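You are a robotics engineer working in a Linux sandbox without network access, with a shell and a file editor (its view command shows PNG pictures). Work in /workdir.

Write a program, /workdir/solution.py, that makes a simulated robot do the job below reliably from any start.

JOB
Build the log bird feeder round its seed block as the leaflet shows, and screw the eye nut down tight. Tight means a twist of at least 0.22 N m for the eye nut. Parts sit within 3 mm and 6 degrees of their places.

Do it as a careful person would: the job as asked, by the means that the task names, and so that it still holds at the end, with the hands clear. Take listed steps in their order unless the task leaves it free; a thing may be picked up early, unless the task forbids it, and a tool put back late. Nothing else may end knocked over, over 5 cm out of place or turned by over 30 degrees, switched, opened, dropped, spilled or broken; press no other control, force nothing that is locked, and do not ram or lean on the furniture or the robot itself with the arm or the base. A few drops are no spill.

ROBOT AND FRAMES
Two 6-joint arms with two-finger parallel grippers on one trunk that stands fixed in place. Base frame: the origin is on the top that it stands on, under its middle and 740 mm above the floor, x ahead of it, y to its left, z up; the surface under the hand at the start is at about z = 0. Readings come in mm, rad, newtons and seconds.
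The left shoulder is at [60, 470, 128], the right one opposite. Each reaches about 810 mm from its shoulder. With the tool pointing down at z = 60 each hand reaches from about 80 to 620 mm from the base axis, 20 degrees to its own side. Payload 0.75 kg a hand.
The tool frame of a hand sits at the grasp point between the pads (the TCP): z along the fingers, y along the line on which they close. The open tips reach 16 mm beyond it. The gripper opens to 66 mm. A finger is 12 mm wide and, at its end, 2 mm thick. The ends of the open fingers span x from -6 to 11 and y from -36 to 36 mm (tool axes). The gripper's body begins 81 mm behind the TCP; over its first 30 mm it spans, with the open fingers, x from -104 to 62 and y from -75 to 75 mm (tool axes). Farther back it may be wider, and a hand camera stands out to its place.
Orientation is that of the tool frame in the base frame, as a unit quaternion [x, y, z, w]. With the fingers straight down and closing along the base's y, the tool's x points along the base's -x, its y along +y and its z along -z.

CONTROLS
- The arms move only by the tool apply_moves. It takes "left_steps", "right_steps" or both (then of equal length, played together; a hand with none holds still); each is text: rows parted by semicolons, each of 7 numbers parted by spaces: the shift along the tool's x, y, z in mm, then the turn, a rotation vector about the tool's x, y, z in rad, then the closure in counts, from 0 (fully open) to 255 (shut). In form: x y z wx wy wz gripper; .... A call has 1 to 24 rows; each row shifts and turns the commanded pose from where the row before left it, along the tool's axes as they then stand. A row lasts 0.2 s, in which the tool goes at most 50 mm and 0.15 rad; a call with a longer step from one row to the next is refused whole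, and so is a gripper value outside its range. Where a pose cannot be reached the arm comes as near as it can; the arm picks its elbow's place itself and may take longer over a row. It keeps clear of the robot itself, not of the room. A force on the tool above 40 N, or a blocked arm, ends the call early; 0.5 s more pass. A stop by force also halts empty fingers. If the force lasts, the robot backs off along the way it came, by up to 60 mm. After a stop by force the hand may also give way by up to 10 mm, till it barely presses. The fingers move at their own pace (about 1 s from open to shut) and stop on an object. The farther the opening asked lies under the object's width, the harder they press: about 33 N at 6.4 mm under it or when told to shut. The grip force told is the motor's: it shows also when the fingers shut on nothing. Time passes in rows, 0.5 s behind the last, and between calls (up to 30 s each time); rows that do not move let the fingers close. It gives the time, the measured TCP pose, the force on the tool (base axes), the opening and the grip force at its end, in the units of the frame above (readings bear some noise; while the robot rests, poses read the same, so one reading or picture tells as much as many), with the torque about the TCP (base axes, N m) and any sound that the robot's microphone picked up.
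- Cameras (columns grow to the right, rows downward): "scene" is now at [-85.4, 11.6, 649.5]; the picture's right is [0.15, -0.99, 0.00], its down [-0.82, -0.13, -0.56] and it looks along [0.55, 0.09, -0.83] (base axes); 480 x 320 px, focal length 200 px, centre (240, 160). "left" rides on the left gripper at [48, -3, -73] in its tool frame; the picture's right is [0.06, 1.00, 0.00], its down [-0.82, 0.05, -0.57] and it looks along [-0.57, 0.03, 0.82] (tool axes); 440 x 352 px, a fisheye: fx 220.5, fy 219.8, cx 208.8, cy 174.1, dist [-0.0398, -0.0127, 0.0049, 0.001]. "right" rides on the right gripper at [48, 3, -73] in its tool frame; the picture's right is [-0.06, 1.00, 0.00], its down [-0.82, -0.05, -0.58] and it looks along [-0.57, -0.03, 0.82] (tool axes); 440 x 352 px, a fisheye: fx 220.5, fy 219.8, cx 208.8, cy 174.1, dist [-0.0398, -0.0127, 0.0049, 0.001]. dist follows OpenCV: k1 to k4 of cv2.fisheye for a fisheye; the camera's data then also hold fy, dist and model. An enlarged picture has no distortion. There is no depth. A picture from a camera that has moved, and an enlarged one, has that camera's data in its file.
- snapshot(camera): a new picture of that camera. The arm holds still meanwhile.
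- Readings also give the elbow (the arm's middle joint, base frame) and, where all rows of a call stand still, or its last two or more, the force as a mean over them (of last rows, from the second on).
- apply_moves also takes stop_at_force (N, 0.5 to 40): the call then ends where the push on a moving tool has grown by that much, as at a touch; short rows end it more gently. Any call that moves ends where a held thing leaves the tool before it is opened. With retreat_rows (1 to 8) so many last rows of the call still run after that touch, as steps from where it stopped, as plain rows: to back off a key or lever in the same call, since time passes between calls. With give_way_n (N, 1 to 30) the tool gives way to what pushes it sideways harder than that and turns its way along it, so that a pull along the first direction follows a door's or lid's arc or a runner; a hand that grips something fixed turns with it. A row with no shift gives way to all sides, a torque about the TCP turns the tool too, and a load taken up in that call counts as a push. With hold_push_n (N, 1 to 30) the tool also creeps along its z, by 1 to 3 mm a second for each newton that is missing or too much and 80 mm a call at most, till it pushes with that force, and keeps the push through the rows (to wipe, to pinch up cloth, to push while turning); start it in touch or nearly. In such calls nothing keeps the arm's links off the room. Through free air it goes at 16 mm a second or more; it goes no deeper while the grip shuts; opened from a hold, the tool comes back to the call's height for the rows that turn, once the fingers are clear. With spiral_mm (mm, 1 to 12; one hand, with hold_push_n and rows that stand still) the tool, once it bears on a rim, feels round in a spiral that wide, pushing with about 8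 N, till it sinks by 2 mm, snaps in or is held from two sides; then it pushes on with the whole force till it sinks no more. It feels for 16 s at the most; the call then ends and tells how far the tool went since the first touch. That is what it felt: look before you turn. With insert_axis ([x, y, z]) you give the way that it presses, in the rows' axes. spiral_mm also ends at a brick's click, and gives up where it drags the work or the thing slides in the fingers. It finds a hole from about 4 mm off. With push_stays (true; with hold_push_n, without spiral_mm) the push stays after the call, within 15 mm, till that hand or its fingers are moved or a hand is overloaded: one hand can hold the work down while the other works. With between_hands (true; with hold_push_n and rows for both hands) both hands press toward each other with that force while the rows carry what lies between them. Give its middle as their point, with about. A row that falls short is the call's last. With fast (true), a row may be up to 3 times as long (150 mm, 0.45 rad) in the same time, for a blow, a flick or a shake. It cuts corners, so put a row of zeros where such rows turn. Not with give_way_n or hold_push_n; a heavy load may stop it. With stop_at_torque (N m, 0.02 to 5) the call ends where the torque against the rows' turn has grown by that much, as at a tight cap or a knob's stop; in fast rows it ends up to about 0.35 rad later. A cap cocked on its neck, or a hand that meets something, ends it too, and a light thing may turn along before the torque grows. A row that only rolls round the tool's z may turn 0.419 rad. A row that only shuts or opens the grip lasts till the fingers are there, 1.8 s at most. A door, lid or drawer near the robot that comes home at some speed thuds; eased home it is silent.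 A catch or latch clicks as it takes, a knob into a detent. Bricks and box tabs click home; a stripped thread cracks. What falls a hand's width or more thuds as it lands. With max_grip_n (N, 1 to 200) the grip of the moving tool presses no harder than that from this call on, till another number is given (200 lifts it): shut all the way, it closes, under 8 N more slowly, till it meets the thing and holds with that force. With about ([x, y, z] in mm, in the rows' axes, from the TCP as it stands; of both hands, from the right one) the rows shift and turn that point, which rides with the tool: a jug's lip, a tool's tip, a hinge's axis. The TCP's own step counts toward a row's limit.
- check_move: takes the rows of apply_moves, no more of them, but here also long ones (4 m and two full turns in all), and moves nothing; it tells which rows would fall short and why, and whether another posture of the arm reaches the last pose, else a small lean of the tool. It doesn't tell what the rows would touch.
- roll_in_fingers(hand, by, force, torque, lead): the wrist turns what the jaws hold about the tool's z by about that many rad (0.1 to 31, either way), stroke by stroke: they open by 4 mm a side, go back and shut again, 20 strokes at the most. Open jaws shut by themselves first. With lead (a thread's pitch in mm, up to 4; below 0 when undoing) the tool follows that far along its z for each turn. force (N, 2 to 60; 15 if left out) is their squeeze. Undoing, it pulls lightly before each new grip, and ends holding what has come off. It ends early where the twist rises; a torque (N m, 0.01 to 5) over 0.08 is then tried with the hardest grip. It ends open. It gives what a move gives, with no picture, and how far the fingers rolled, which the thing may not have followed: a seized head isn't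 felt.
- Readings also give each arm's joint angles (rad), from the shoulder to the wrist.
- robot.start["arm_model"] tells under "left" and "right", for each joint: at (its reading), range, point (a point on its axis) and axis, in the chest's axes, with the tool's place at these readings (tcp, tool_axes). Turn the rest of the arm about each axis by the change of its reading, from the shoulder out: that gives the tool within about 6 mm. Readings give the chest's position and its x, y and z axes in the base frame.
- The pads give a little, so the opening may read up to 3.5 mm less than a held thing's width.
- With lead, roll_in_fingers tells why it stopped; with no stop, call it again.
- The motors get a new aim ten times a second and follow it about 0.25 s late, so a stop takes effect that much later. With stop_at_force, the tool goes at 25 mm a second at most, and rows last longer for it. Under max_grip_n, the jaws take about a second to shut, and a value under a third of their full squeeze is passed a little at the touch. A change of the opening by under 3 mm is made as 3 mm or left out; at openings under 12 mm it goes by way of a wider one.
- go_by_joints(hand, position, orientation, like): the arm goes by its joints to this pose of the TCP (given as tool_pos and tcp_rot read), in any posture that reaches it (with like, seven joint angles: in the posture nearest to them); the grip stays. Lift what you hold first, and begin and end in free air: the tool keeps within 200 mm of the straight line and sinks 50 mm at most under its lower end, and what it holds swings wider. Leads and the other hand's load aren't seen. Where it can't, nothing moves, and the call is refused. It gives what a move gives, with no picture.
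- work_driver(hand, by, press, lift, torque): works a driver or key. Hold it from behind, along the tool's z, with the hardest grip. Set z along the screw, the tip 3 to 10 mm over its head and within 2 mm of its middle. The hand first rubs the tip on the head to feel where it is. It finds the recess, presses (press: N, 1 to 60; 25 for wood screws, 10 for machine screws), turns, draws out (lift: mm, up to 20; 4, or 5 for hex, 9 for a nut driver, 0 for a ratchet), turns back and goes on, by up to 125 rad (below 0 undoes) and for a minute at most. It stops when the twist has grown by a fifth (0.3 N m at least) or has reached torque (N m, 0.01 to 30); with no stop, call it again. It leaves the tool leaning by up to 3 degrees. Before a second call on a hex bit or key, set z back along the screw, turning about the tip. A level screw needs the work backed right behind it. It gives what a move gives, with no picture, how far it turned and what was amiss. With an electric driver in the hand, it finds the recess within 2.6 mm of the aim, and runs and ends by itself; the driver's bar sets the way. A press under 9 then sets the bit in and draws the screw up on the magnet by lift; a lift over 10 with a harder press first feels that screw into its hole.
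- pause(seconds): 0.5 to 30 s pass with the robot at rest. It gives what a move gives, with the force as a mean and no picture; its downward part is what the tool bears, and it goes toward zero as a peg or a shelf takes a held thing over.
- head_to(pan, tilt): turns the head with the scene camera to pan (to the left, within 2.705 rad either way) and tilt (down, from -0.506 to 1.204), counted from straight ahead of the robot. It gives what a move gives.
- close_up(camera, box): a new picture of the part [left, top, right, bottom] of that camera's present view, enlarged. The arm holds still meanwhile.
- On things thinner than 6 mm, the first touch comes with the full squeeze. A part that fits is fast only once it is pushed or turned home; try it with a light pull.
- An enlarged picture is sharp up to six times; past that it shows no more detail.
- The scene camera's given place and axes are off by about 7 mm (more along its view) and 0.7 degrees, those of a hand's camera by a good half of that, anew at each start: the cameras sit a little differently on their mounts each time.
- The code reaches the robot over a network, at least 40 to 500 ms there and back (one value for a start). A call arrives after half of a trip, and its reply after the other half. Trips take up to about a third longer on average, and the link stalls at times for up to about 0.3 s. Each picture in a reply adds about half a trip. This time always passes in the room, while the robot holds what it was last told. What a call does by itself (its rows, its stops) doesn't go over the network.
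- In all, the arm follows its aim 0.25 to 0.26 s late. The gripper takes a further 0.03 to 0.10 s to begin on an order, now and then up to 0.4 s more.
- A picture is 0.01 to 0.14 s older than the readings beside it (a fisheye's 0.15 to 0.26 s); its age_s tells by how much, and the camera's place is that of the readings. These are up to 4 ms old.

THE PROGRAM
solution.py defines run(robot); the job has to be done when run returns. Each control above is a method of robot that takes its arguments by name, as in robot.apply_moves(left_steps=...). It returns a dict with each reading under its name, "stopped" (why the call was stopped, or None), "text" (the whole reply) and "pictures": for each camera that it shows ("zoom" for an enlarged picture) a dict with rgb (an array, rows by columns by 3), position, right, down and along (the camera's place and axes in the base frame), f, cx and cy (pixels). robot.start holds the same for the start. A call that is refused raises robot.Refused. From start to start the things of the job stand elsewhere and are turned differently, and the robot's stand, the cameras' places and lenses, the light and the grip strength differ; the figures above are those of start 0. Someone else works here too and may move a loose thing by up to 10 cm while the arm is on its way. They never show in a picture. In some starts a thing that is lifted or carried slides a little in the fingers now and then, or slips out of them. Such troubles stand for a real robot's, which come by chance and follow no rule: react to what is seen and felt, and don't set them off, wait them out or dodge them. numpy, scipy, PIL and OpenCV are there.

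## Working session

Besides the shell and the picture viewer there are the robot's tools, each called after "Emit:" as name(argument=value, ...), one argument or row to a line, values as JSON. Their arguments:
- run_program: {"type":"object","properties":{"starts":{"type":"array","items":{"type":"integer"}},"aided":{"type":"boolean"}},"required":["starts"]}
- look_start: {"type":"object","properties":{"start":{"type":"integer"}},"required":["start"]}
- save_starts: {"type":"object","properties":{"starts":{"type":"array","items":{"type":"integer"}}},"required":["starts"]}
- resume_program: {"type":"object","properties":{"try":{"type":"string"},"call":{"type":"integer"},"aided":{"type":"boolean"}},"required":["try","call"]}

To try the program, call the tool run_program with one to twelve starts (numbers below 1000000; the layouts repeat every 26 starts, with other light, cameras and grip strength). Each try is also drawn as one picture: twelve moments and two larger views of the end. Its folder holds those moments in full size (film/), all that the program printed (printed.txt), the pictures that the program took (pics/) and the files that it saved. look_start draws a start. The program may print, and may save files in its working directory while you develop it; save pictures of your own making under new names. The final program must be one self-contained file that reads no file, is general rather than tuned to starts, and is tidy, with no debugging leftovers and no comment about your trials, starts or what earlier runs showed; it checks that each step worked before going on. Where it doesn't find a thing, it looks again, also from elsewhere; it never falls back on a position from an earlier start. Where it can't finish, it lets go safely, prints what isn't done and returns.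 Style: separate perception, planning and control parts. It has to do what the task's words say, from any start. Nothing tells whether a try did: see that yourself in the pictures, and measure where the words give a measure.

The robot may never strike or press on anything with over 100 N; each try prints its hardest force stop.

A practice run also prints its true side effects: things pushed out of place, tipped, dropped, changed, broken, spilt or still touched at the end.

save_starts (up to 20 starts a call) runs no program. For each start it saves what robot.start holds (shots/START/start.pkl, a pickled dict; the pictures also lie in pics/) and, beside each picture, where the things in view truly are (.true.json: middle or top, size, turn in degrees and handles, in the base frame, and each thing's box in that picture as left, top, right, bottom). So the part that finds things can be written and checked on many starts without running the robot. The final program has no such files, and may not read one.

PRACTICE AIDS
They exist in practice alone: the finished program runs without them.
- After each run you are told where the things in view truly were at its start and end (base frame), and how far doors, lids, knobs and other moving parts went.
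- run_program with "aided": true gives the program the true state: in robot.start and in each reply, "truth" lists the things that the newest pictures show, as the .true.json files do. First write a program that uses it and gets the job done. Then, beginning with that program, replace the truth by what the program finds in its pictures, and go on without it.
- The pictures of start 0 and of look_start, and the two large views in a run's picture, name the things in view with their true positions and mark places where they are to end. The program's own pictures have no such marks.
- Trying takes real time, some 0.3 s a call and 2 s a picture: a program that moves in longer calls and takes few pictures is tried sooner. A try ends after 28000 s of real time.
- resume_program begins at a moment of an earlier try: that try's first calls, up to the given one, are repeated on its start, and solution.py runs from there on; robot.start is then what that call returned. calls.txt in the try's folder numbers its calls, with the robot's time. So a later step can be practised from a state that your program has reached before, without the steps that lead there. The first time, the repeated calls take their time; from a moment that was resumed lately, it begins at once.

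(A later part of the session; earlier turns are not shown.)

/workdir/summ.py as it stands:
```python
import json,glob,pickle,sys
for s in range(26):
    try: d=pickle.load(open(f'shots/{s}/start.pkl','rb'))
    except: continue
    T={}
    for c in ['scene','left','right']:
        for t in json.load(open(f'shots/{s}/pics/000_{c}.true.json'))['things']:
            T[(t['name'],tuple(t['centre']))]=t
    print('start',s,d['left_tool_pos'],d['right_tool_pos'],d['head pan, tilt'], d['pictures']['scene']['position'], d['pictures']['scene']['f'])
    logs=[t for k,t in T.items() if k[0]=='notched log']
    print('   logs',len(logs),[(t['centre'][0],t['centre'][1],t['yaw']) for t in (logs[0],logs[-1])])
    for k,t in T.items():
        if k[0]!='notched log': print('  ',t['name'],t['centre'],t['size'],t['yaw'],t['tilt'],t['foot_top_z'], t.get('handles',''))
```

```bash
cd /workdir; python3 summ.py | tail -n +105; ls -R runs/004_start1; cat runs/004_start1/calls.txt; cat runs/004_start1/pics/001*.json
cat > mont.py <<'E'
import sys
from PIL import Image
def mont(files,out,cols,scale=1.0):
    ims=[Image.open(f).convert('RGB') for f in files]
    if scale!=1: ims=[i.resize((int(i.width*scale),int(i.height*scale)),Image.LANCZOS) for i in ims]
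    w=max(i.width for i in ims);h=max(i.height for i in ims)
    rows=(len(ims)+cols-1)//cols
    M=Image.new('RGB',(w*cols,h*rows))
    for k,i in enumerate(ims): M.paste(i,((k%cols)*w,(k//cols)*h))
    M.save(out)
if __name__=='__main__':
    mont(sys.argv[4:],sys.argv[1],int(sys.argv[2]),float(sys.argv[3]))
E
python3 mont.py m.png 2 1 runs/004_start1/pics/00[1-5]*.png; python3 -c "
from PIL import Image; import glob
for f in sorted(glob.glob('runs/004_start1/pics/*.png')): print(f, Image.open(f).size)"
```

```text
start 13 [333.5, 113.5, 215.1] [329.3, -124.1, 215.1] [0.047, 0.716] [-69.6   4.2 671.5] 216.7
   logs 10 [(598.0, -286.0, 90.0), (422.0, -134.0, 90.0)]
   feeder floor [488.0, 57.0, 103.0] [170.0, 170.0, 206.0] 93.0 0 [0.0, 206.0] 
   seed block [701.0, 218.0, 26.0] [54.0, 54.0, 75.0] -95.0 90 [-7.0, 59.0] 
   gable [457.0, 202.0, 46.0] [135.0, 22.0, 61.0] 178.0 0 [15.0, 77.0] 
   gable [458.0, 246.0, 46.0] [135.0, 22.0, 61.0] 178.0 0 [15.0, 77.0] 
   feeder roof [467.0, 384.0, 48.0] [176.0, 160.0, 74.0] 88.0 0 [11.0, 85.0] 
   copper collar [593.0, 309.0, 16.0] [28.0, 28.0, 9.0] 88.0 0 [11.0, 20.0] 
start 14 [331.1, 120.3, 214.8] [329.9, -713.7, 241.6] [0.297, 0.859] [-80.6  24.2 659.1] 205.8
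   logs 10 [(598.0, -286.0, 90.0), (422.0, -134.0, 90.0)]
   feeder floor [443.0, 60.0, 103.0] [170.0, 170.0, 206.0] 101.0 0 [0.0, 206.0] 
   seed block [627.0, 219.0, 49.0] [54.0, 54.0, 75.0] -150.0 0 [11.0, 86.0] 
   gable [458.0, 207.0, 46.0] [135.0, 22.0, 61.0] 180.0 0 [15.0, 77.0] 
   gable [458.0, 251.0, 46.0] [135.0, 22.0, 61.0] 180.0 0 [15.0, 77.0] 
   feeder roof [381.0, 423.0, 45.0] [176.0, 160.0, 74.0] -127.0 5 [0.0, 90.0] 
   lamp battery [270.0, -670.0, 141.0] [40.0, 52.0, 42.0] 94.0 0 [120.0, 162.0] 
start 15 [332.4, 117.3, 214.2] [321.3, -147.3, 249.1] [0.019, 0.653] [-66.8   1.8 677.3] 181.7
   logs 10 [(599.0, -343.0, 91.0), (356.0, -169.0, -88.0)]
   feeder floor [483.0, 3.0, 103.0] [170.0, 170.0, 206.0] 101.0 0 [0.0, 206.0] 
   seed block [590.0, 178.0, 49.0] [54.0, 54.0, 75.0] 86.0 0 [11.0, 86.0] 
   gable [456.0, 168.0, 46.0] [135.0, 22.0, 61.0] 176.0 0 [15.0, 77.0] 
   gable [459.0, 212.0, 46.0] [135.0, 22.0, 61.0] 176.0 0 [15.0, 77.0] 
   feeder roof [413.0, 394.0, 42.0] [176.0, 160.0, 74.0] 6.0 4 [0.0, 85.0] 
   copper collar [597.0, 268.0, 16.0] [28.0, 28.0, 9.0] 86.0 0 [11.0, 20.0] 
start 16 [322.0, 143.6, 215.6] [317.9, -725.4, 210.2] [0.18, 0.833] [-76.8  15.1 661.2] 187.8
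   logs 10 [(547.0, -282.0, 90.0), (371.0, -130.0, 90.0)]
   feeder floor [411.0, 55.0, 103.0] [170.0, 170.0, 206.0] 87.0 0 [0.0, 206.0] 
   seed block [535.0, 230.0, 49.0] [54.0, 54.0, 75.0] 92.0 0 [11.0, 86.0] 
   gable [402.0, 205.0, 46.0] [135.0, 22.0, 61.0] -178.0 0 [15.0, 77.0] 
   gable [401.0, 249.0, 46.0] [135.0, 22.0, 61.0] -178.0 0 [15.0, 77.0] 
   feeder roof [378.0, 431.0, 42.0] [176.0, 160.0, 74.0] 3.0 4 [0.0, 85.0] 
   copper collar [536.0, 292.0, 16.0] [28.0, 28.0, 9.0] 50.0 0 [11.0, 20.0] 
start 17 [325.5, 134.3, 215.5] [312.3, -164.5, 287.6] [0.052, 0.757] [-71.6   4.6 667.7] 235.3
   logs 10 [(548.0, -286.0, 90.0), (372.0, -134.0, 90.0)]
   feeder floor [429.0, 61.0, 103.0] [170.0, 170.0, 206.0] 92.0 0 [0.0, 206.0] 
   seed block [524.0, 563.0, 27.0] [54.0, 54.0, 75.0] -173.0 90 [-6.0, 60.0] 
   gable [400.0, 214.0, 46.0] [135.0, 22.0, 61.0] 178.0 0 [15.0, 77.0] 
   gable [401.0, 258.0, 46.0] [135.0, 22.0, 61.0] 178.0 0 [15.0, 77.0] 
   feeder roof [350.0, 385.0, 48.0] [176.0, 160.0, 74.0] -93.0 0 [11.0, 85.0] 
   copper collar [555.0, 319.0, 16.0] [28.0, 28.0, 9.0] -24.0 0 [11.0, 20.0] 
start 18 [332.8, 115.4, 215.1] [335.4, -109.3, 237.8] [0.236, 0.777] [-74.9  20.3 665.9] 230.1
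   logs 10 [(598.0, -286.0, 90.0), (422.0, -134.0, 90.0)]
   feeder floor [464.0, 95.0, 103.0] [170.0, 170.0, 206.0] 91.0 0 [0.0, 206.0] 
   seed block [694.0, 164.0, 26.0] [54.0, 54.0, 75.0] 51.0 90 [-7.0, 59.0] 
   gable [465.0, 230.0, 46.0] [135.0, 22.0, 61.0] -179.0 0 [15.0, 77.0] 
   gable [464.0, 274.0, 46.0] [135.0, 22.0, 61.0] -179.0 0 [15.0, 77.0] 
   feeder roof [417.0, 424.0, 48.0] [176.0, 160.0, 74.0] -60.0 0 [11.0, 85.0] 
   copper collar [626.0, 296.0, 16.0] [28.0, 28.0, 9.0] -112.0 0 [11.0, 20.0] 
start 19 [372.2, 654.7, 205.0] [335.0, -248.8, 261.0] [0.002, 0.67] [-6.760e+01  2.000e-01  6.755e+02] 203.1
   logs 10 [(598.0, -386.0, 90.0), (422.0, -234.0, 90.0)]
   feeder floor [464.0, -44.0, 103.0] [170.0, 170.0, 206.0] 99.0 0 [0.0, 206.0] 
   seed block [600.0, 126.0, 49.0] [54.0, 54.0, 75.0] 90.0 0 [11.0, 86.0] 
   gable [467.0, 107.0, 46.0] [135.0, 22.0, 61.0] 180.0 0 [15.0, 77.0] 
   gable [467.0, 151.0, 46.0] [135.0, 22.0, 61.0] 180.0 0 [15.0, 77.0] 
   feeder roof [423.0, 321.0, 42.0] [176.0, 160.0, 74.0] -22.0 4 [0.0, 85.0] 
   eye nut [579.0, 340.0, 18.0] [36.0, 18.0, 44.0] -76.0 101 [5.0, 31.0] 
start 20 [328.0, 129.0, 215.0] [293.0, -748.0, 206.5] [-0.119, 0.843] [-76.6  -9.9 660.4] 207.9
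   logs 10 [(598.0, -336.0, 90.0), (422.0, -184.0, 90.0)]
   feeder floor [479.0, -2.0, 103.0] [170.0, 170.0, 206.0] 89.0 0 [0.0, 206.0] 
   seed block [598.0, 180.0, 49.0] [54.0, 54.0, 75.0] 90.0 0 [11.0, 86.0] 
   gable [465.0, 160.0, 46.0] [135.0, 22.0, 61.0] -180.0 0 [15.0, 77.0] 
   gable [465.0, 204.0, 46.0] [135.0, 22.0, 61.0] -180.0 0 [15.0, 77.0] 
   feeder roof [470.0, 342.0, 48.0] [176.0, 160.0, 74.0] 90.0 0 [11.0, 85.0] 
   copper collar [598.0, 270.0, 16.0] [28.0, 28.0, 9.0] 90.0 0 [11.0, 20.0] 
start 21 [337.1, 102.3, 249.5] [321.6, -143.5, 216.6] [-0.005, 0.691] [-6.840e+01 -5.000e-01  6.737e+02] 245.7
   logs 10 [(598.0, -336.0, 90.0), (422.0, -184.0, 90.0)]
   feeder floor [441.0, 14.0, 103.0] [170.0, 170.0, 206.0] 2.0 0 [0.0, 206.0] 
   seed block [598.0, 180.0, 49.0] [54.0, 54.0, 75.0] 90.0 0 [11.0, 86.0] 
   gable [465.0, 160.0, 46.0] [135.0, 22.0, 61.0] -180.0 0 [15.0, 77.0] 
   gable [465.0, 204.0, 46.0] [135.0, 22.0, 61.0] -180.0 0 [15.0, 77.0] 
   feeder roof [463.0, 367.0, 48.0] [176.0, 160.0, 74.0] -77.0 0 [11.0, 85.0] 
   eye nut [598.0, 350.0, 33.0] [36.0, 18.0, 44.0] 90.0 0 [11.0, 55.0] 
start 22 [369.5, 193.8, 216.4] [362.1, -205.8, 216.5] [0.052, 0.874] [-78.    4.3 657.8] 216.5
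   logs 10 [(548.0, -286.0, 90.0), (372.0, -134.0, 90.0)]
   feeder floor [431.0, 57.0, 103.0] [170.0, 170.0, 206.0] 8.0 0 [0.0, 206.0] 
   seed block [548.0, 230.0, 49.0] [54.0, 54.0, 75.0] 90.0 0 [11.0, 86.0] 
   gable [415.0, 210.0, 46.0] [135.0, 22.0, 61.0] -180.0 0 [15.0, 77.0] 
   gable [415.0, 254.0, 46.0] [135.0, 22.0, 61.0] -180.0 0 [15.0, 77.0] 
   feeder roof [388.0, 412.0, 48.0] [176.0, 160.0, 74.0] -112.0 0 [11.0, 85.0] 
   copper collar [539.0, 339.0, 16.0] [28.0, 28.0, 9.0] -108.0 0 [11.0, 20.0] 
start 23 [326.9, 715.0, 205.1] [363.7, -203.7, 215.6] [0.239, 0.97] [-86.1  18.  650.2] 224.8
   logs 10 [(598.0, -286.0, 90.0), (324.0, -221.0, -125.0)]
   feeder floor [478.0, 61.0, 103.0] [170.0, 170.0, 206.0] 90.0 0 [0.0, 206.0] 
   seed block [692.0, 205.0, 26.0] [54.0, 54.0, 75.0] -87.0 90 [-12.0, 64.0] 
   gable [455.0, 210.0, 46.0] [135.0, 22.0, 61.0] 179.0 0 [15.0, 77.0] 
   gable [456.0, 254.0, 46.0] [135.0, 22.0, 61.0] 179.0 0 [15.0, 77.0] 
   feeder roof [412.0, 442.0, 43.0] [176.0, 160.0, 74.0] -105.0 4 [0.0, 85.0] 
   eye nut [602.0, 396.0, 18.0] [36.0, 18.0, 44.0] -102.0 101 [5.0, 31.0] 
start 24 [345.4, 69.5, 246.4] [317.8, -151.1, 216.6] [0.206, 1.026] [-89.3  14.8 645.9] 197.8
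   logs 10 [(548.0, -336.0, 90.0), (317.0, -184.0, -101.0)]
   feeder floor [417.0, 31.0, 103.0] [170.0, 170.0, 206.0] -177.0 0 [0.0, 206.0] 
   seed block [643.0, 170.0, 26.0] [54.0, 54.0, 75.0] 89.0 90 [-7.0, 59.0] 
   gable [407.0, 184.0, 46.0] [135.0, 22.0, 61.0] 176.0 0 [15.0, 77.0] 
   gable [410.0, 228.0, 46.0] [135.0, 22.0, 61.0] 176.0 0 [15.0, 77.0] 
   feeder roof [402.0, 386.0, 48.0] [176.0, 160.0, 74.0] -28.0 0 [11.0, 85.0] 
   copper collar [571.0, 265.0, 16.0] [28.0, 28.0, 9.0] -57.0 0 [11.0, 20.0] 
start 25 [325.6, 134.9, 215.0] [323.2, -720.0, 206.3] [0.215, 1.016] [-88.6  15.4 646.8] 222.2
   logs 10 [(548.0, -286.0, 90.0), (285.0, -226.0, -45.0)]
   feeder floor [410.0, 53.0, 103.0] [170.0, 170.0, 206.0] 98.0 0 [0.0, 206.0] 
   seed block [572.0, 235.0, 49.0] [54.0, 54.0, 75.0] 124.0 0 [11.0, 86.0] 
   gable [411.0, 207.0, 46.0] [135.0, 22.0, 61.0] -174.0 0 [15.0, 77.0] 
   gable [407.0, 250.0, 46.0] [135.0, 22.0, 61.0] -174.0 0 [15.0, 77.0] 
   feeder roof [339.0, 419.0, 42.0] [176.0, 160.0, 74.0] -59.0 4 [0.0, 85.0] 
   copper collar [540.0, 370.0, 16.0] [28.0, 28.0, 9.0] 110.0 0 [11.0, 20.0] 
runs/004_start1:
calls.txt
film
film.png
pics
printed.txt
solution.py

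runs/004_start1/film:
00_0s.png
01_0s.png
02_0s.png
03_0s.png
04_0s.png
05_0s.png
06_2s.png
07_2s.png
08_2s.png
09_2s.png
10_2s.png
11_2s.png

runs/004_start1/pics:
000_left.json
000_left.png
000_right.json
000_right.png
000_scene.json
000_scene.png
001_zoom.json
001_zoom.png
002_zoom.json
002_zoom.png
003_zoom.json
003_zoom.png
004_zoom.json
004_zoom.png
005_zoom.json
005_zoom.png
1 0.2 s close_up
2 0.6 s close_up
3 1.0 s close_up
4 1.4 s close_up
5 1.8 s close_up
{"position": [-79.1, 9.4, 656.8], "right": [0.1145, -0.9934, 0.0], "down": [-0.7696, -0.0887, -0.6323], "along": [0.6282, 0.0724, -0.7747], "f": 921.7, "cx": 480.0, "cy": 280.0, "age_s": 0.117}runs/004_start1/pics/000_left.png (440, 352)
runs/004_start1/pics/000_right.png (440, 352)
runs/004_start1/pics/000_scene.png (480, 320)
runs/004_start1/pics/001_zoom.png (480, 320)
runs/004_start1/pics/002_zoom.png (480, 320)
runs/004_start1/pics/003_zoom.png (480, 320)
runs/004_start1/pics/004_zoom.png (480, 320)
runs/004_start1/pics/005_zoom.png (480, 320)
```

View /workdir/m.png

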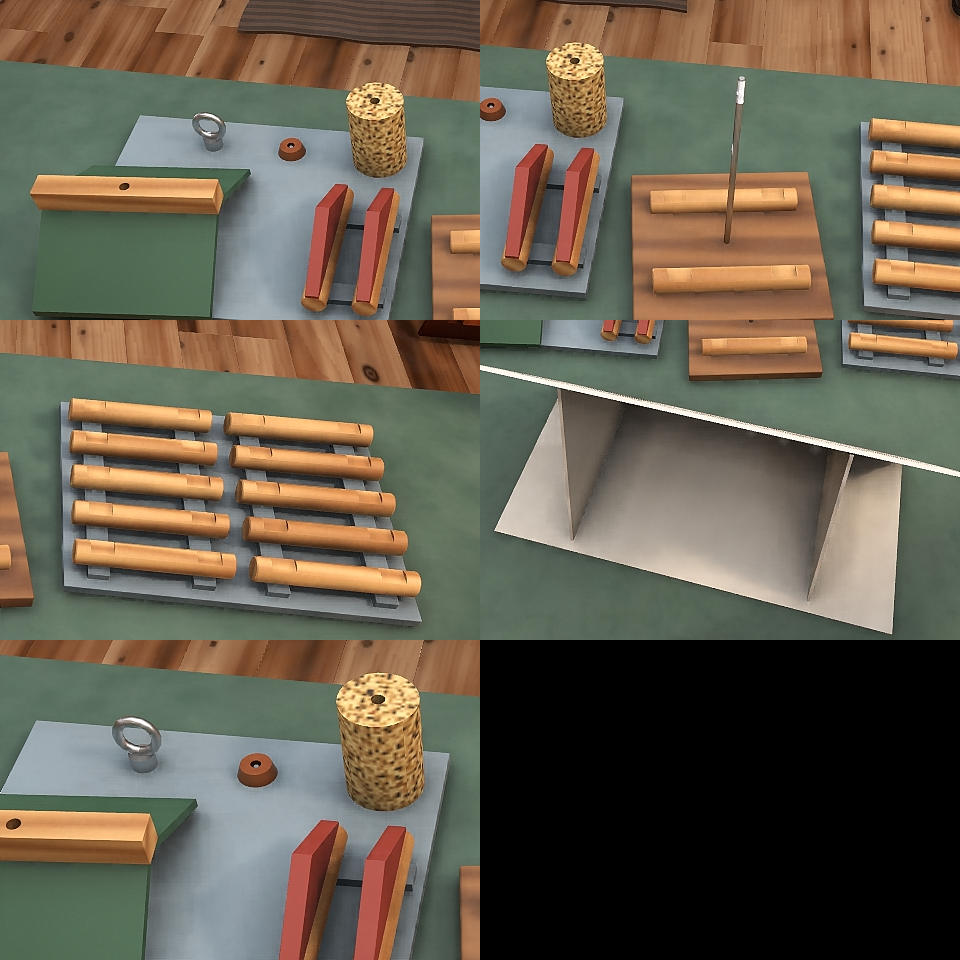

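View /workdir/runs/004_start1/film.png

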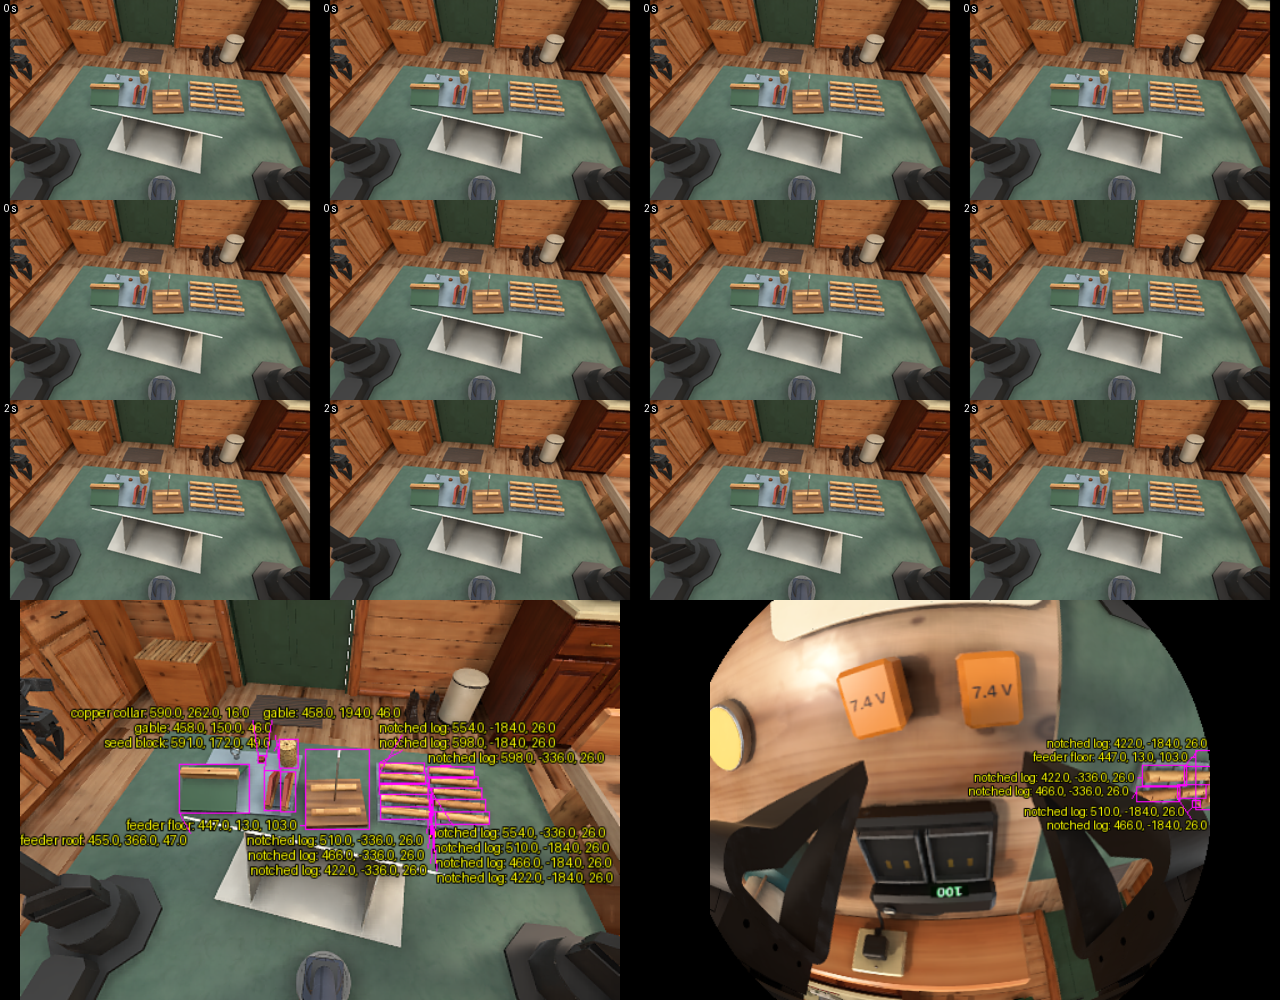

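```bash
cd /workdir; python3 - <<'E'
import pickle,numpy as np,cv2
ims=[]
for s in range(26):
    d=pickle.load(open(f'shots/{s}/start.pkl','rb'))
    im=d['pictures']['scene']['rgb'][:,:,::-1].copy()
    cv2.putText(im,str(s),(5,20),0,0.7,(0,255,255),2)
    ims.append(im)
ims.append(np.zeros_like(ims[0]))
for k in range(3):
    a=ims[9*k:9*k+9]
    cv2.imwrite(f'm{k}.png',np.vstack([np.hstack(a[3*r:3*r+3]) for r in range(3)]))
E
```

```text
(no output)
```

View /workdir/m0.png

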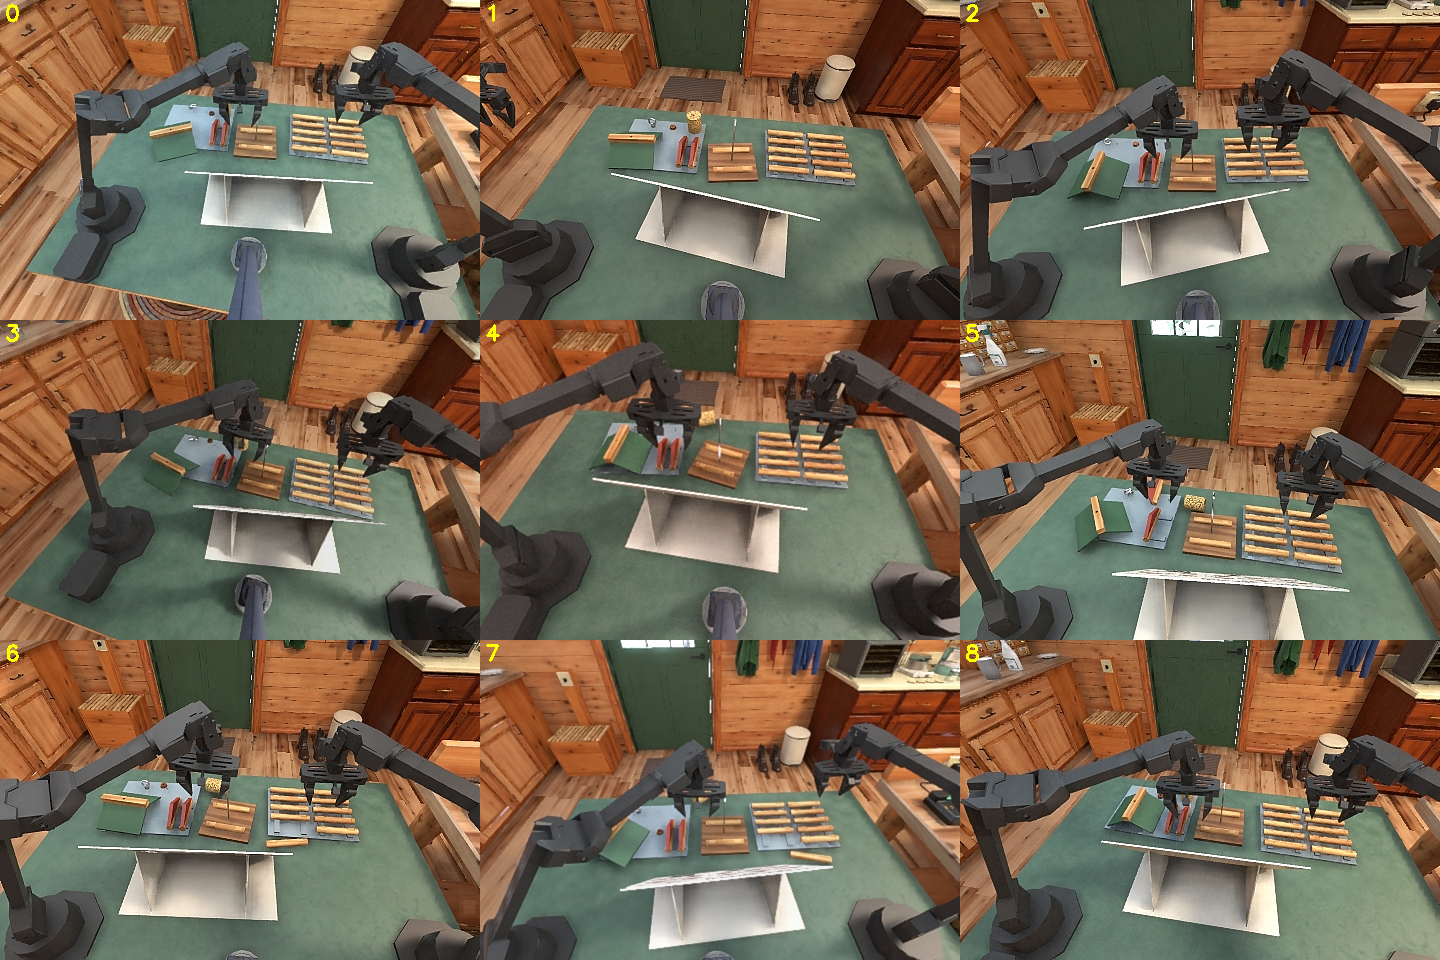

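```bash
cd /workdir; cat > solution.py <<'E'
import numpy as np
from scipy.spatial.transform import Rotation as Rot
np.set_printoptions(precision=2,suppress=True)
DOWN=np.diag([-1.,1,-1])
def Rz(a): return Rot.from_euler('z',a,degrees=True).as_matrix()
def Ry(a): return Rot.from_euler('y',a,degrees=True).as_matrix()
class Arm:
    def __init__(s,robot,h):
        s.r=robot;s.h=h;s.upd(robot.start);s.cp=s.p.copy();s.cR=s.R.copy();s.g=0
    def upd(s,d):
        s.d=d;s.p=np.array(d[s.h+'_tool_pos']);s.R=Rot.from_quat(d[s.h+'_tcp_rot']).as_matrix()
    def go(s,p,R,step=40,**k):
        p=np.array(p,float)
        rv=Rot.from_matrix(s.cR.T@R).as_rotvec()
        n=int(max(1,np.ceil(np.linalg.norm(p-s.cp)/step),np.ceil(np.linalg.norm(rv)/0.14)))
        rows=[];d=(p-s.cp)/n
        for i in range(n):
            t=s.cR.T@d
            rows.append(' '.join('%.4f'%v for v in [*t,*(rv/n)])+' %d'%s.g)
            s.cR=s.cR@Rot.from_rotvec(rv/n).as_matrix()
        s.cp=p
        for i in range(0,n,24):
            d=s.r.apply_moves(**{s.h+'_steps':';'.join(rows[i:i+24])},**k)
        s.upd(d)
        print('go',p,'->',s.p,np.degrees(Rot.from_matrix(s.R@R.T).as_rotvec()),d['stopped'],d[s.h+'_contact_force'],d[s.h+'_joint angles'],list(d['pictures']),d['t'])
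        return d
def run(robot):
    L=Arm(robot,'left')
    d=L.go([350,100,300],DOWN)
    print(d['text'])
    L.go([430,100,300],Rz(-90)@DOWN)
    L.go([430,30,270],Rz(-179)@DOWN)
    L.go([430,30,260],Ry(20)@Rz(-179)@DOWN)
    d=robot.snapshot(camera='left');print(d['text'])
    for box in ([0,0,440,352],[60,30,220,158],[140,30,300,158],[220,30,380,158],[60,110,220,238],[140,110,300,238],[220,110,380,238]):
        d=robot.close_up(camera='left',box=box)
    print(d['text'])
E
```

```text
(no output)
```

Emit:
run_program(
  starts=[0],
)

```text
start 0: the program ran to its end; ended at 6 s after 12 calls; force stops 0; side effects: none; picture: runs/005_start0/film.png
truly, at the start (base frame, mm): feeder floor middle [445.0, 30.0, 103.0], turned 94.0 degrees; notched log middle [598.0, -336.0, 26.0], turned 90.0 degrees; notched log middle [598.0, -184.0, 26.0], turned 90.0 degrees; notched log middle [554.0, -336.0, 26.0], turned 90.0 degrees; notched log middle [554.0, -184.0, 26.0], turned 90.0 degrees; notched log middle [510.0, -336.0, 26.0], turned 90.0 degrees; notched log middle [510.0, -184.0, 26.0], turned 90.0 degrees; notched log middle [466.0, -336.0, 26.0], turned 90.0 degrees; notched log middle [466.0, -184.0, 26.0], turned 90.0 degrees; notched log middle [422.0, -336.0, 26.0], turned 90.0 degrees; notched log middle [422.0, -184.0, 26.0], turned 90.0 degrees; seed block middle [584.0, 187.0, 49.0], turned 93.0 degrees; gable middle [452.0, 161.0, 46.0], turned -177.0 degrees; gable middle [450.0, 205.0, 46.0], turned -177.0 degrees; feeder roof middle [395.0, 363.0, 42.0], turned 25.0 degrees; copper collar middle [573.0, 250.0, 16.0], turned 1.0 degrees
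truly, at the end (base frame, mm): feeder floor middle [445.0, 30.0, 103.0], turned 94.0 degrees; notched log middle [598.0, -336.0, 26.0], turned 90.0 degrees; notched log middle [598.0, -184.0, 26.0], turned 90.0 degrees; notched log middle [554.0, -336.0, 26.0], turned 90.0 degrees; notched log middle [554.0, -184.0, 26.0], turned 90.0 degrees; notched log middle [510.0, -336.0, 26.0], turned 90.0 degrees; notched log middle [510.0, -184.0, 26.0], turned 90.0 degrees; notched log middle [466.0, -336.0, 26.0], turned 90.0 degrees; notched log middle [466.0, -184.0, 26.0], turned 90.0 degrees; notched log middle [422.0, -336.0, 26.0], turned 90.0 degrees; notched log middle [422.0, -184.0, 26.0], turned 90.0 degrees; seed block middle [584.0, 187.0, 49.0], turned 93.0 degrees; gable middle [452.0, 161.0, 46.0], turned -177.0 degrees; gable middle [450.0, 205.0, 46.0], turned -177.0 degrees; feeder roof middle [395.0, 363.0, 42.0], turned 25.0 degrees; copper collar middle [573.0, 250.0, 16.0], turned 1.0 degrees
go [350. 100. 300.] -> [349.  103.4 303.3] [-0.34 -0.23  0.11] None [-13.3, 15.8, -13.4] [0.902, 0.541, 0.0, 0.513, 0.002, 2.084, 0.904] [] 1.2
t: 1.2
left_tool_pos: [349.0, 103.4, 303.3]
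left_tcp_rot: [-0.001, 1.0, -0.003, 0.002]
left_contact_force: [-13.3, 15.8, -13.4]
left_torque: [-0.17, -0.21, 0.03]
left_opening: 66.0
left_finger_force: 0.1
left_joint angles: [0.902, 0.541, 0.0, 0.513, 0.002, 2.084, 0.904]
left_elbow: [187.2, 308.9, 355.1]
right_tool_pos: [405.9, -254.4, 215.5]
right_tcp_rot: [-0.002, 1.0, -0.004, -0.006]
right_contact_force: [-1.0, -1.2, -1.1]
right_torque: [-0.03, 0.02, -0.04]
right_opening: 66.0
right_finger_force: 0.1
right_joint angles: [0.559, 0.173, 0.0, 1.391, 0.0, 1.593, 0.553]
right_elbow: [154.0, -412.0, 413.0]
left joints allow a turn about the tool's z of: [3.84, -2.094]
chest position: [0.1, -0.0, 127.8]
chest axes: [[1.0, 0.0, 0.0], [0.0, 1.0, 0.0], [0.0, 0.0, 1.0]]
head pan, tilt: [0.154, 0.979]
go [430. 100. 300.] -> [362.3 102.5 303.6] [-0.26 -0.09 74.6 ] None [-5.5, 5.9, -4.0] [0.881, 0.675, 0.0, 0.258, 0.002, 2.204, 0.613] [] 2.4
go [430.  30. 270.] -> [368.2 101.5 299.9] [ -0.48   0.47 156.15] None [-2.9, 2.7, -1.1] [0.874, 0.702, 0.0, 0.222, 0.002, 2.21, 0.476] [] 3.5
go [430.  30. 260.] -> [369.6  99.4 281.5] [  1.21  -0.23 156.05] None [12.4, -15.2, 8.9] [0.942, 0.251, 0.0, 1.098, -0.164, 1.503, 0.527] [] 4.7
taken
1.93 times; it has an f, cx and cy of its own
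```

```bash
cd /workdir; cat > kin.py <<'E'
import numpy as np
from scipy.spatial.transform import Rotation as Rot
np.set_printoptions(precision=2,suppress=True,linewidth=200)
DOWN=np.diag([-1.,1,-1])
def Rz(a): return Rot.from_euler('z',a,degrees=True).as_matrix()
def Ry(a): return Rot.from_euler('y',a,degrees=True).as_matrix()
def Rx(a): return Rot.from_euler('x',a,degrees=True).as_matrix()
def unit(v):
    v=np.asarray(v,float);return v/np.linalg.norm(v)
def frame_zy(z,y):
    z=unit(z);y=unit(np.asarray(y,float)-z*np.dot(y,z));return np.column_stack([np.cross(y,z),y,z])
def frame_zx(z,x):
    z=unit(z);x=unit(np.asarray(x,float)-z*np.dot(x,z));return np.column_stack([x,np.cross(z,x),z])
class Arm:
    def __init__(s,robot,h):
        s.r=robot;s.h=h;s.upd(robot.start);s.cp=s.p.copy();s.cR=s.R.copy();s.g=0
    def upd(s,d):
        s.d=d;s.p=np.array(d[s.h+'_tool_pos']);s.R=Rot.from_quat(d[s.h+'_tcp_rot']).as_matrix()
    def go(s,p,R,step=40,**k):
        p=np.array(p,float)
        rv=Rot.from_matrix(s.cR.T@R).as_rotvec()
        n=int(max(1,np.ceil(np.linalg.norm(p-s.cp)/step),np.ceil(np.linalg.norm(rv)/0.14)))
        rows=[];d=(p-s.cp)/n
        for i in range(n):
            t=s.cR.T@d
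            rows.append(' '.join('%.4f'%v for v in [*t,*(rv/n)])+' %d'%s.g)
            s.cR=s.cR@Rot.from_rotvec(rv/n).as_matrix()
        s.cp=p
        for i in range(0,n,24):
            d=s.r.apply_moves(**{s.h+'_steps':';'.join(rows[i:i+24])},**k)
        s.upd(d)
        print('go',p,'->',s.p,np.degrees(Rot.from_matrix(s.R@R.T).as_rotvec()),d['stopped'],d[s.h+'_contact_force'],d[s.h+'_joint angles'],list(d['pictures']),d['t'])
        return d
E
cp kin.py solution.py; cat >> solution.py <<'E'
def run(robot):
    L=Arm(robot,'left')
    L.go([380,190,220],DOWN)
    L.go([380,190,220],Rz(-75)@DOWN)
    L.go([380,190,220],Rz(-150)@DOWN)
    L.go([390,100,215],frame_zx([-0.05,-0.4,-1],[1,0.3,0]))
    d=robot.snapshot(camera='left');print(d['text'])
    for box in ([0,0,440,352],[60,110,220,238],[140,110,300,238],[220,110,380,238],[60,200,220,328],[140,200,300,328],[220,200,380,328]):
        d=robot.close_up(camera='left',box=box)
    print(d['text'])
E
```

```text
(no output)
```

Emit:
run_program(
  starts=[0],
)

```text
start 0: the program ran to its end; ended at 10 s after 12 calls; force stops 0; side effects: none; picture: runs/006_start0/film.png
truly, at the start (base frame, mm): feeder floor middle [445.0, 30.0, 103.0], turned 94.0 degrees; notched log middle [598.0, -336.0, 26.0], turned 90.0 degrees; notched log middle [598.0, -184.0, 26.0], turned 90.0 degrees; notched log middle [554.0, -336.0, 26.0], turned 90.0 degrees; notched log middle [554.0, -184.0, 26.0], turned 90.0 degrees; notched log middle [510.0, -336.0, 26.0], turned 90.0 degrees; notched log middle [510.0, -184.0, 26.0], turned 90.0 degrees; notched log middle [466.0, -336.0, 26.0], turned 90.0 degrees; notched log middle [466.0, -184.0, 26.0], turned 90.0 degrees; notched log middle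 [422.0, -336.0, 26.0], turned 90.0 degrees; notched log middle [422.0, -184.0, 26.0], turned 90.0 degrees; seed block middle [584.0, 187.0, 49.0], turned 93.0 degrees; gable middle [452.0, 161.0, 46.0], turned -177.0 degrees; gable middle [450.0, 205.0, 46.0], turned -177.0 degrees; feeder roof middle [395.0, 363.0, 42.0], turned 25.0 degrees; copper collar middle [573.0, 250.0, 16.0], turned 1.0 degrees
truly, at the end (base frame, mm): feeder floor middle [445.0, 30.0, 103.0], turned 94.0 degrees; notched log middle [598.0, -336.0, 26.0], turned 90.0 degrees; notched log middle [598.0, -184.0, 26.0], turned 90.0 degrees; notched log middle [554.0, -336.0, 26.0], turned 90.0 degrees; notched log middle [554.0, -184.0, 26.0], turned 90.0 degrees; notched log middle [510.0, -336.0, 26.0], turned 90.0 degrees; notched log middle [510.0, -184.0, 26.0], turned 90.0 degrees; notched log middle [466.0, -336.0, 26.0], turned 90.0 degrees; notched log middle [466.0, -184.0, 26.0], turned 90.0 degrees; notched log middle [422.0, -336.0, 26.0], turned 90.0 degrees; notched log middle [422.0, -184.0, 26.0], turned 90.0 degrees; seed block middle [584.0, 187.0, 49.0], turned 93.0 degrees; gable middle [452.0, 161.0, 46.0], turned -177.0 degrees; gable middle [450.0, 205.0, 46.0], turned -177.0 degrees; feeder roof middle [395.0, 363.0, 42.0], turned 25.0 degrees; eye nut middle [604.0, 348.0, 17.0], turned 73.0 degrees
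go [380. 190. 220.] -> [380.8 189.9 217.4] [0.46 0.69 0.23] None [13.5, -12.7, 6.2] [0.717, 0.241, 0.0, 1.29, 0.002, 1.625, 0.721] [] 1.4
go [380. 190. 220.] -> [380.6 190.1 217.2] [0.49 0.64 0.27] None [7.0, -6.2, 3.1] [0.717, 0.239, 0.0, 1.293, 0.002, 1.625, -0.588] [] 4.0
go [380. 190. 220.] -> [381.  189.4 216.3] [0.21 0.53 0.38] None [7.2, -6.6, 1.4] [0.717, 0.239, 0.0, 1.297, 0.002, 1.616, -1.895] [] 6.7
go [390. 100. 215.] -> [388.1 102.6 215.1] [0.48 0.15 0.02] None [-10.1, 9.0, -4.6] [0.717, 0.311, 0.0, 1.243, 0.316, 1.384, -2.187] [] 8.1
taken
1.39 times; it has an f, cx and cy of its own
```

View /workdir/runs/006_start0/film.png

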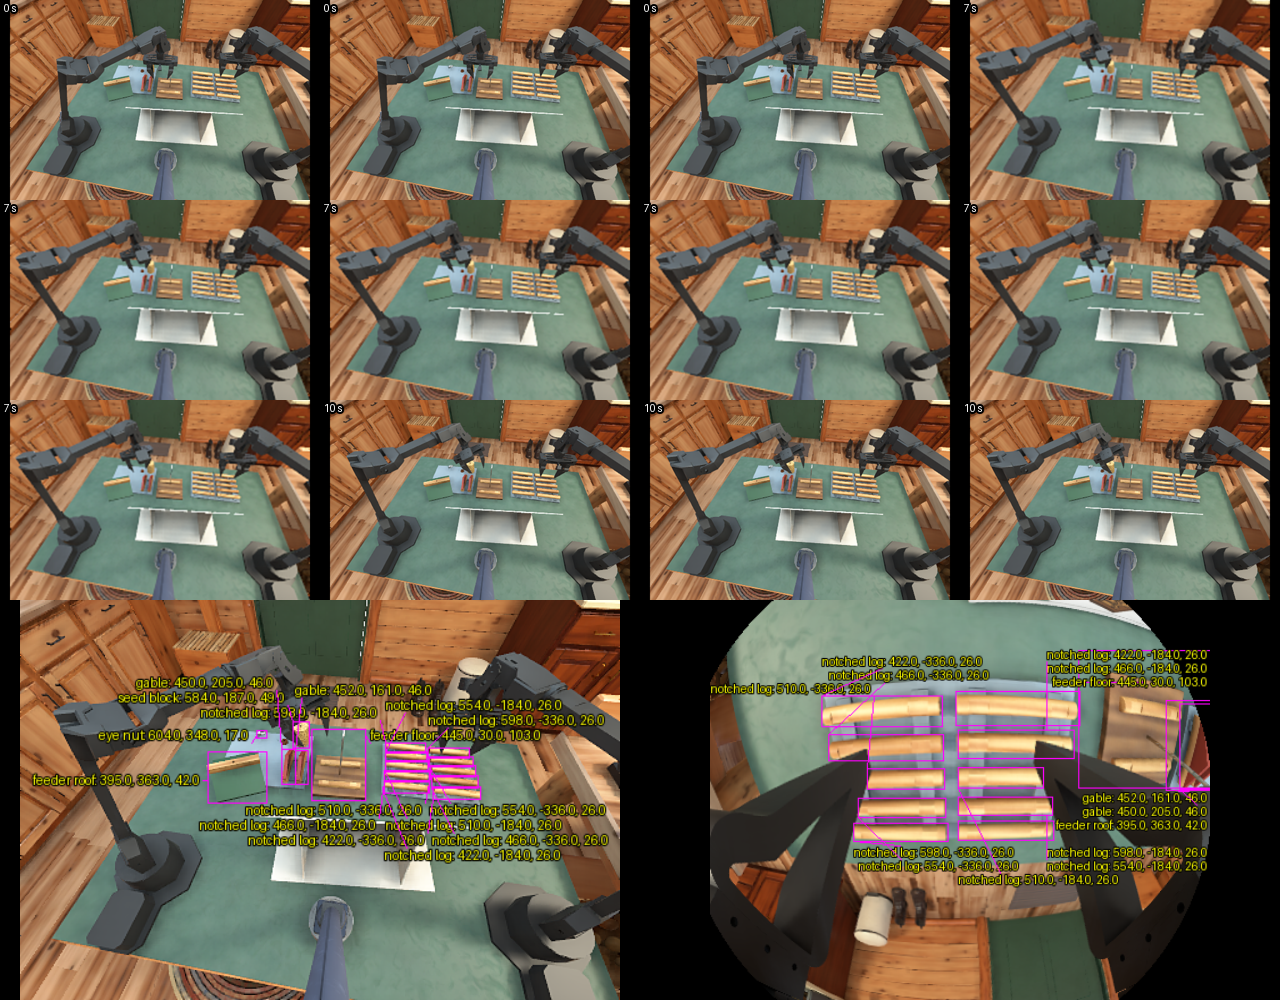

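```bash
cd /workdir; ls runs/006_start0/pics; python3 mont.py m.png 3 1 runs/006_start0/pics/0*[0-9]_zoom.png runs/006_start0/pics/00[1-9]_left.png; cat runs/006_start0/pics/007_zoom.json
```

```text
000_left.json
000_left.png
000_right.json
000_right.png
000_scene.json
000_scene.png
006_left.json
006_left.png
007_zoom.json
007_zoom.png
008_zoom.json
008_zoom.png
009_zoom.json
009_zoom.png
010_zoom.json
010_zoom.png
011_zoom.json
011_zoom.png
012_zoom.json
012_zoom.png
013_zoom.json
013_zoom.png
{"position": [436.1, 143.2, 275.7], "right": [0.3266, -0.8849, 0.3322], "down": [-0.744, -0.0239, 0.6677], "along": [-0.5829, -0.4652, -0.6662], "f": 102.6, "cx": 219.8, "cy": 219.8, "age_s": 0.253}
```

View /workdir/m.png

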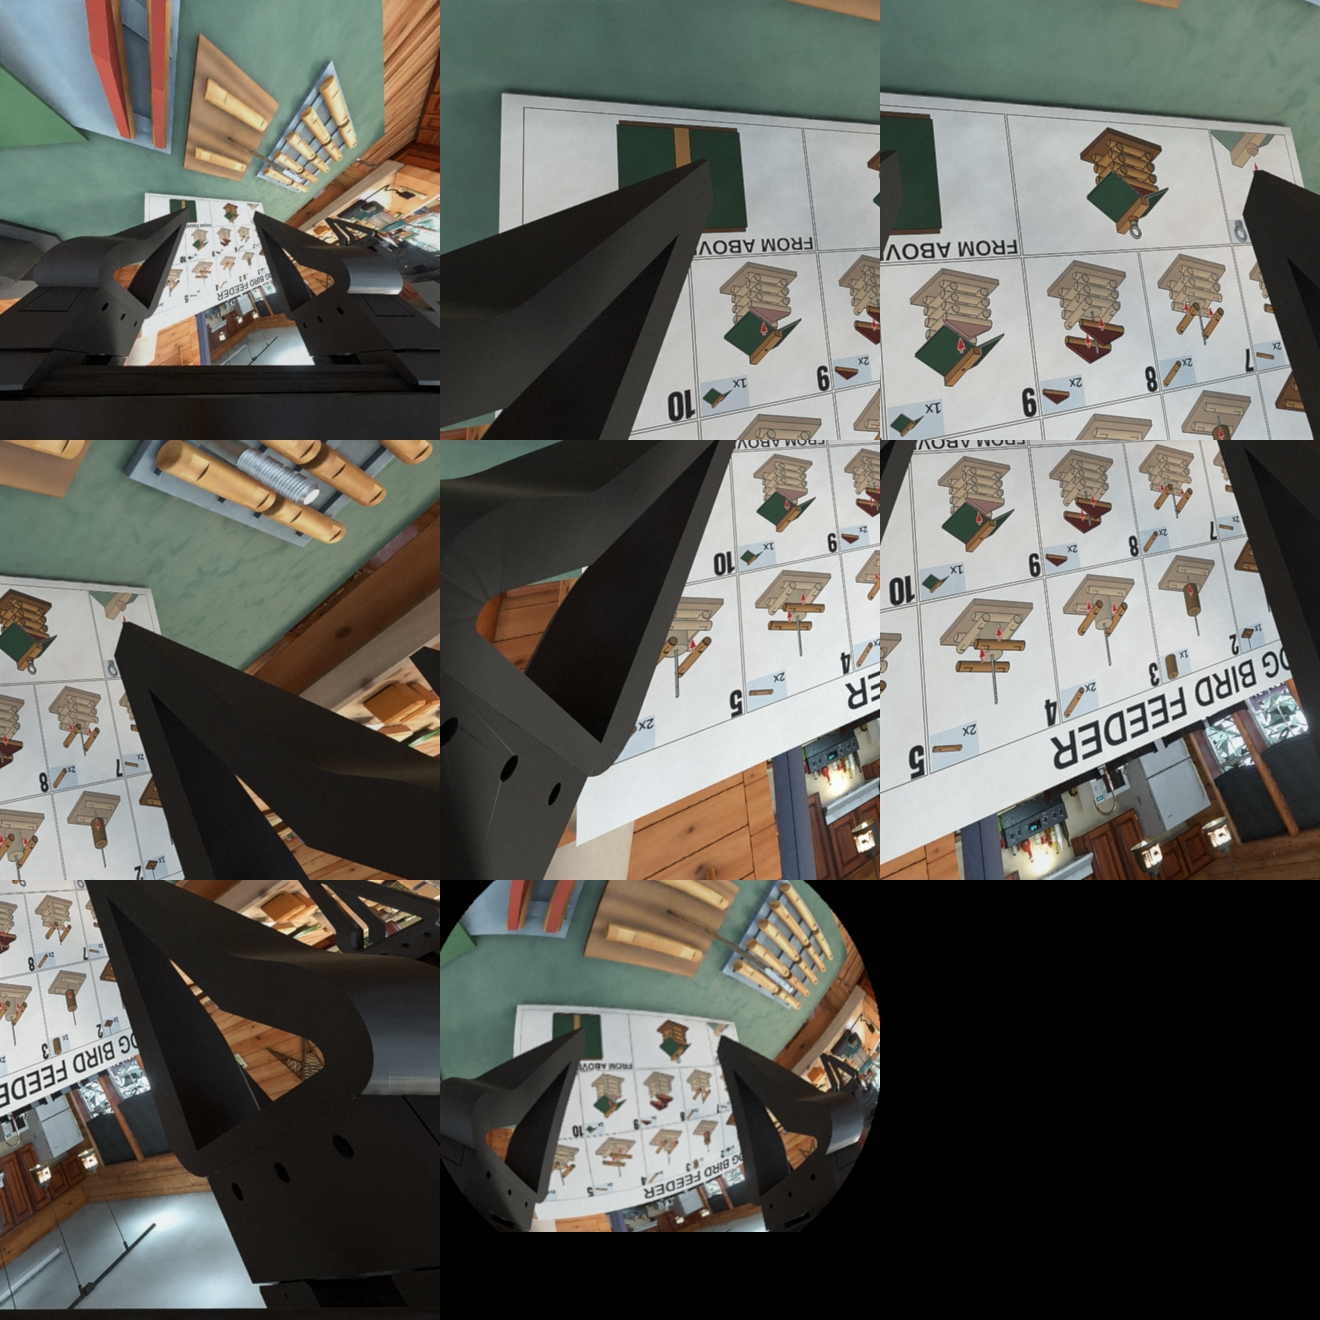

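```bash
cd /workdir; cp kin.py solution.py; cat >> solution.py <<'E'
def proj(pic,P):
    d=np.array(P)-pic['position'];x,y,z=d@pic['right'],d@pic['down'],d@pic['along']
    r=np.hypot(x,y);th=np.arctan2(r,z);k=pic['dist'];td=th*(1+k[0]*th**2+k[1]*th**4+k[2]*th**6+k[3]*th**8)
    return pic['cx']+pic['f']*td*x/r,pic['cy']+pic['fy']*td*y/r
def run(robot):
    L=Arm(robot,'left')
    L.go([380,190,220],DOWN)
    L.go([380,190,220],Rz(-75)@DOWN)
    L.go([380,190,220],Rz(-150)@DOWN)
    L.go([370,140,240],frame_zx([-0.3,-0.4,-1],[1,0.3,0]))
    L.go([330,70,290],frame_zx([-0.8,-0.3,-.8],[1,0.1,0]))
    d=robot.snapshot(camera='left');pic=d['pictures']['left']
    for t in (0.17,0.5,0.8):
        for y in (-170,-90,-10,70,150):
            u,v=proj(pic,[285-t*130,y-10,t*265])
            try: robot.close_up(camera='left',box=[u-42,v-42,u+42,v+42])
            except robot.Refused as e: print(e)
E
```

```text
(no output)
```

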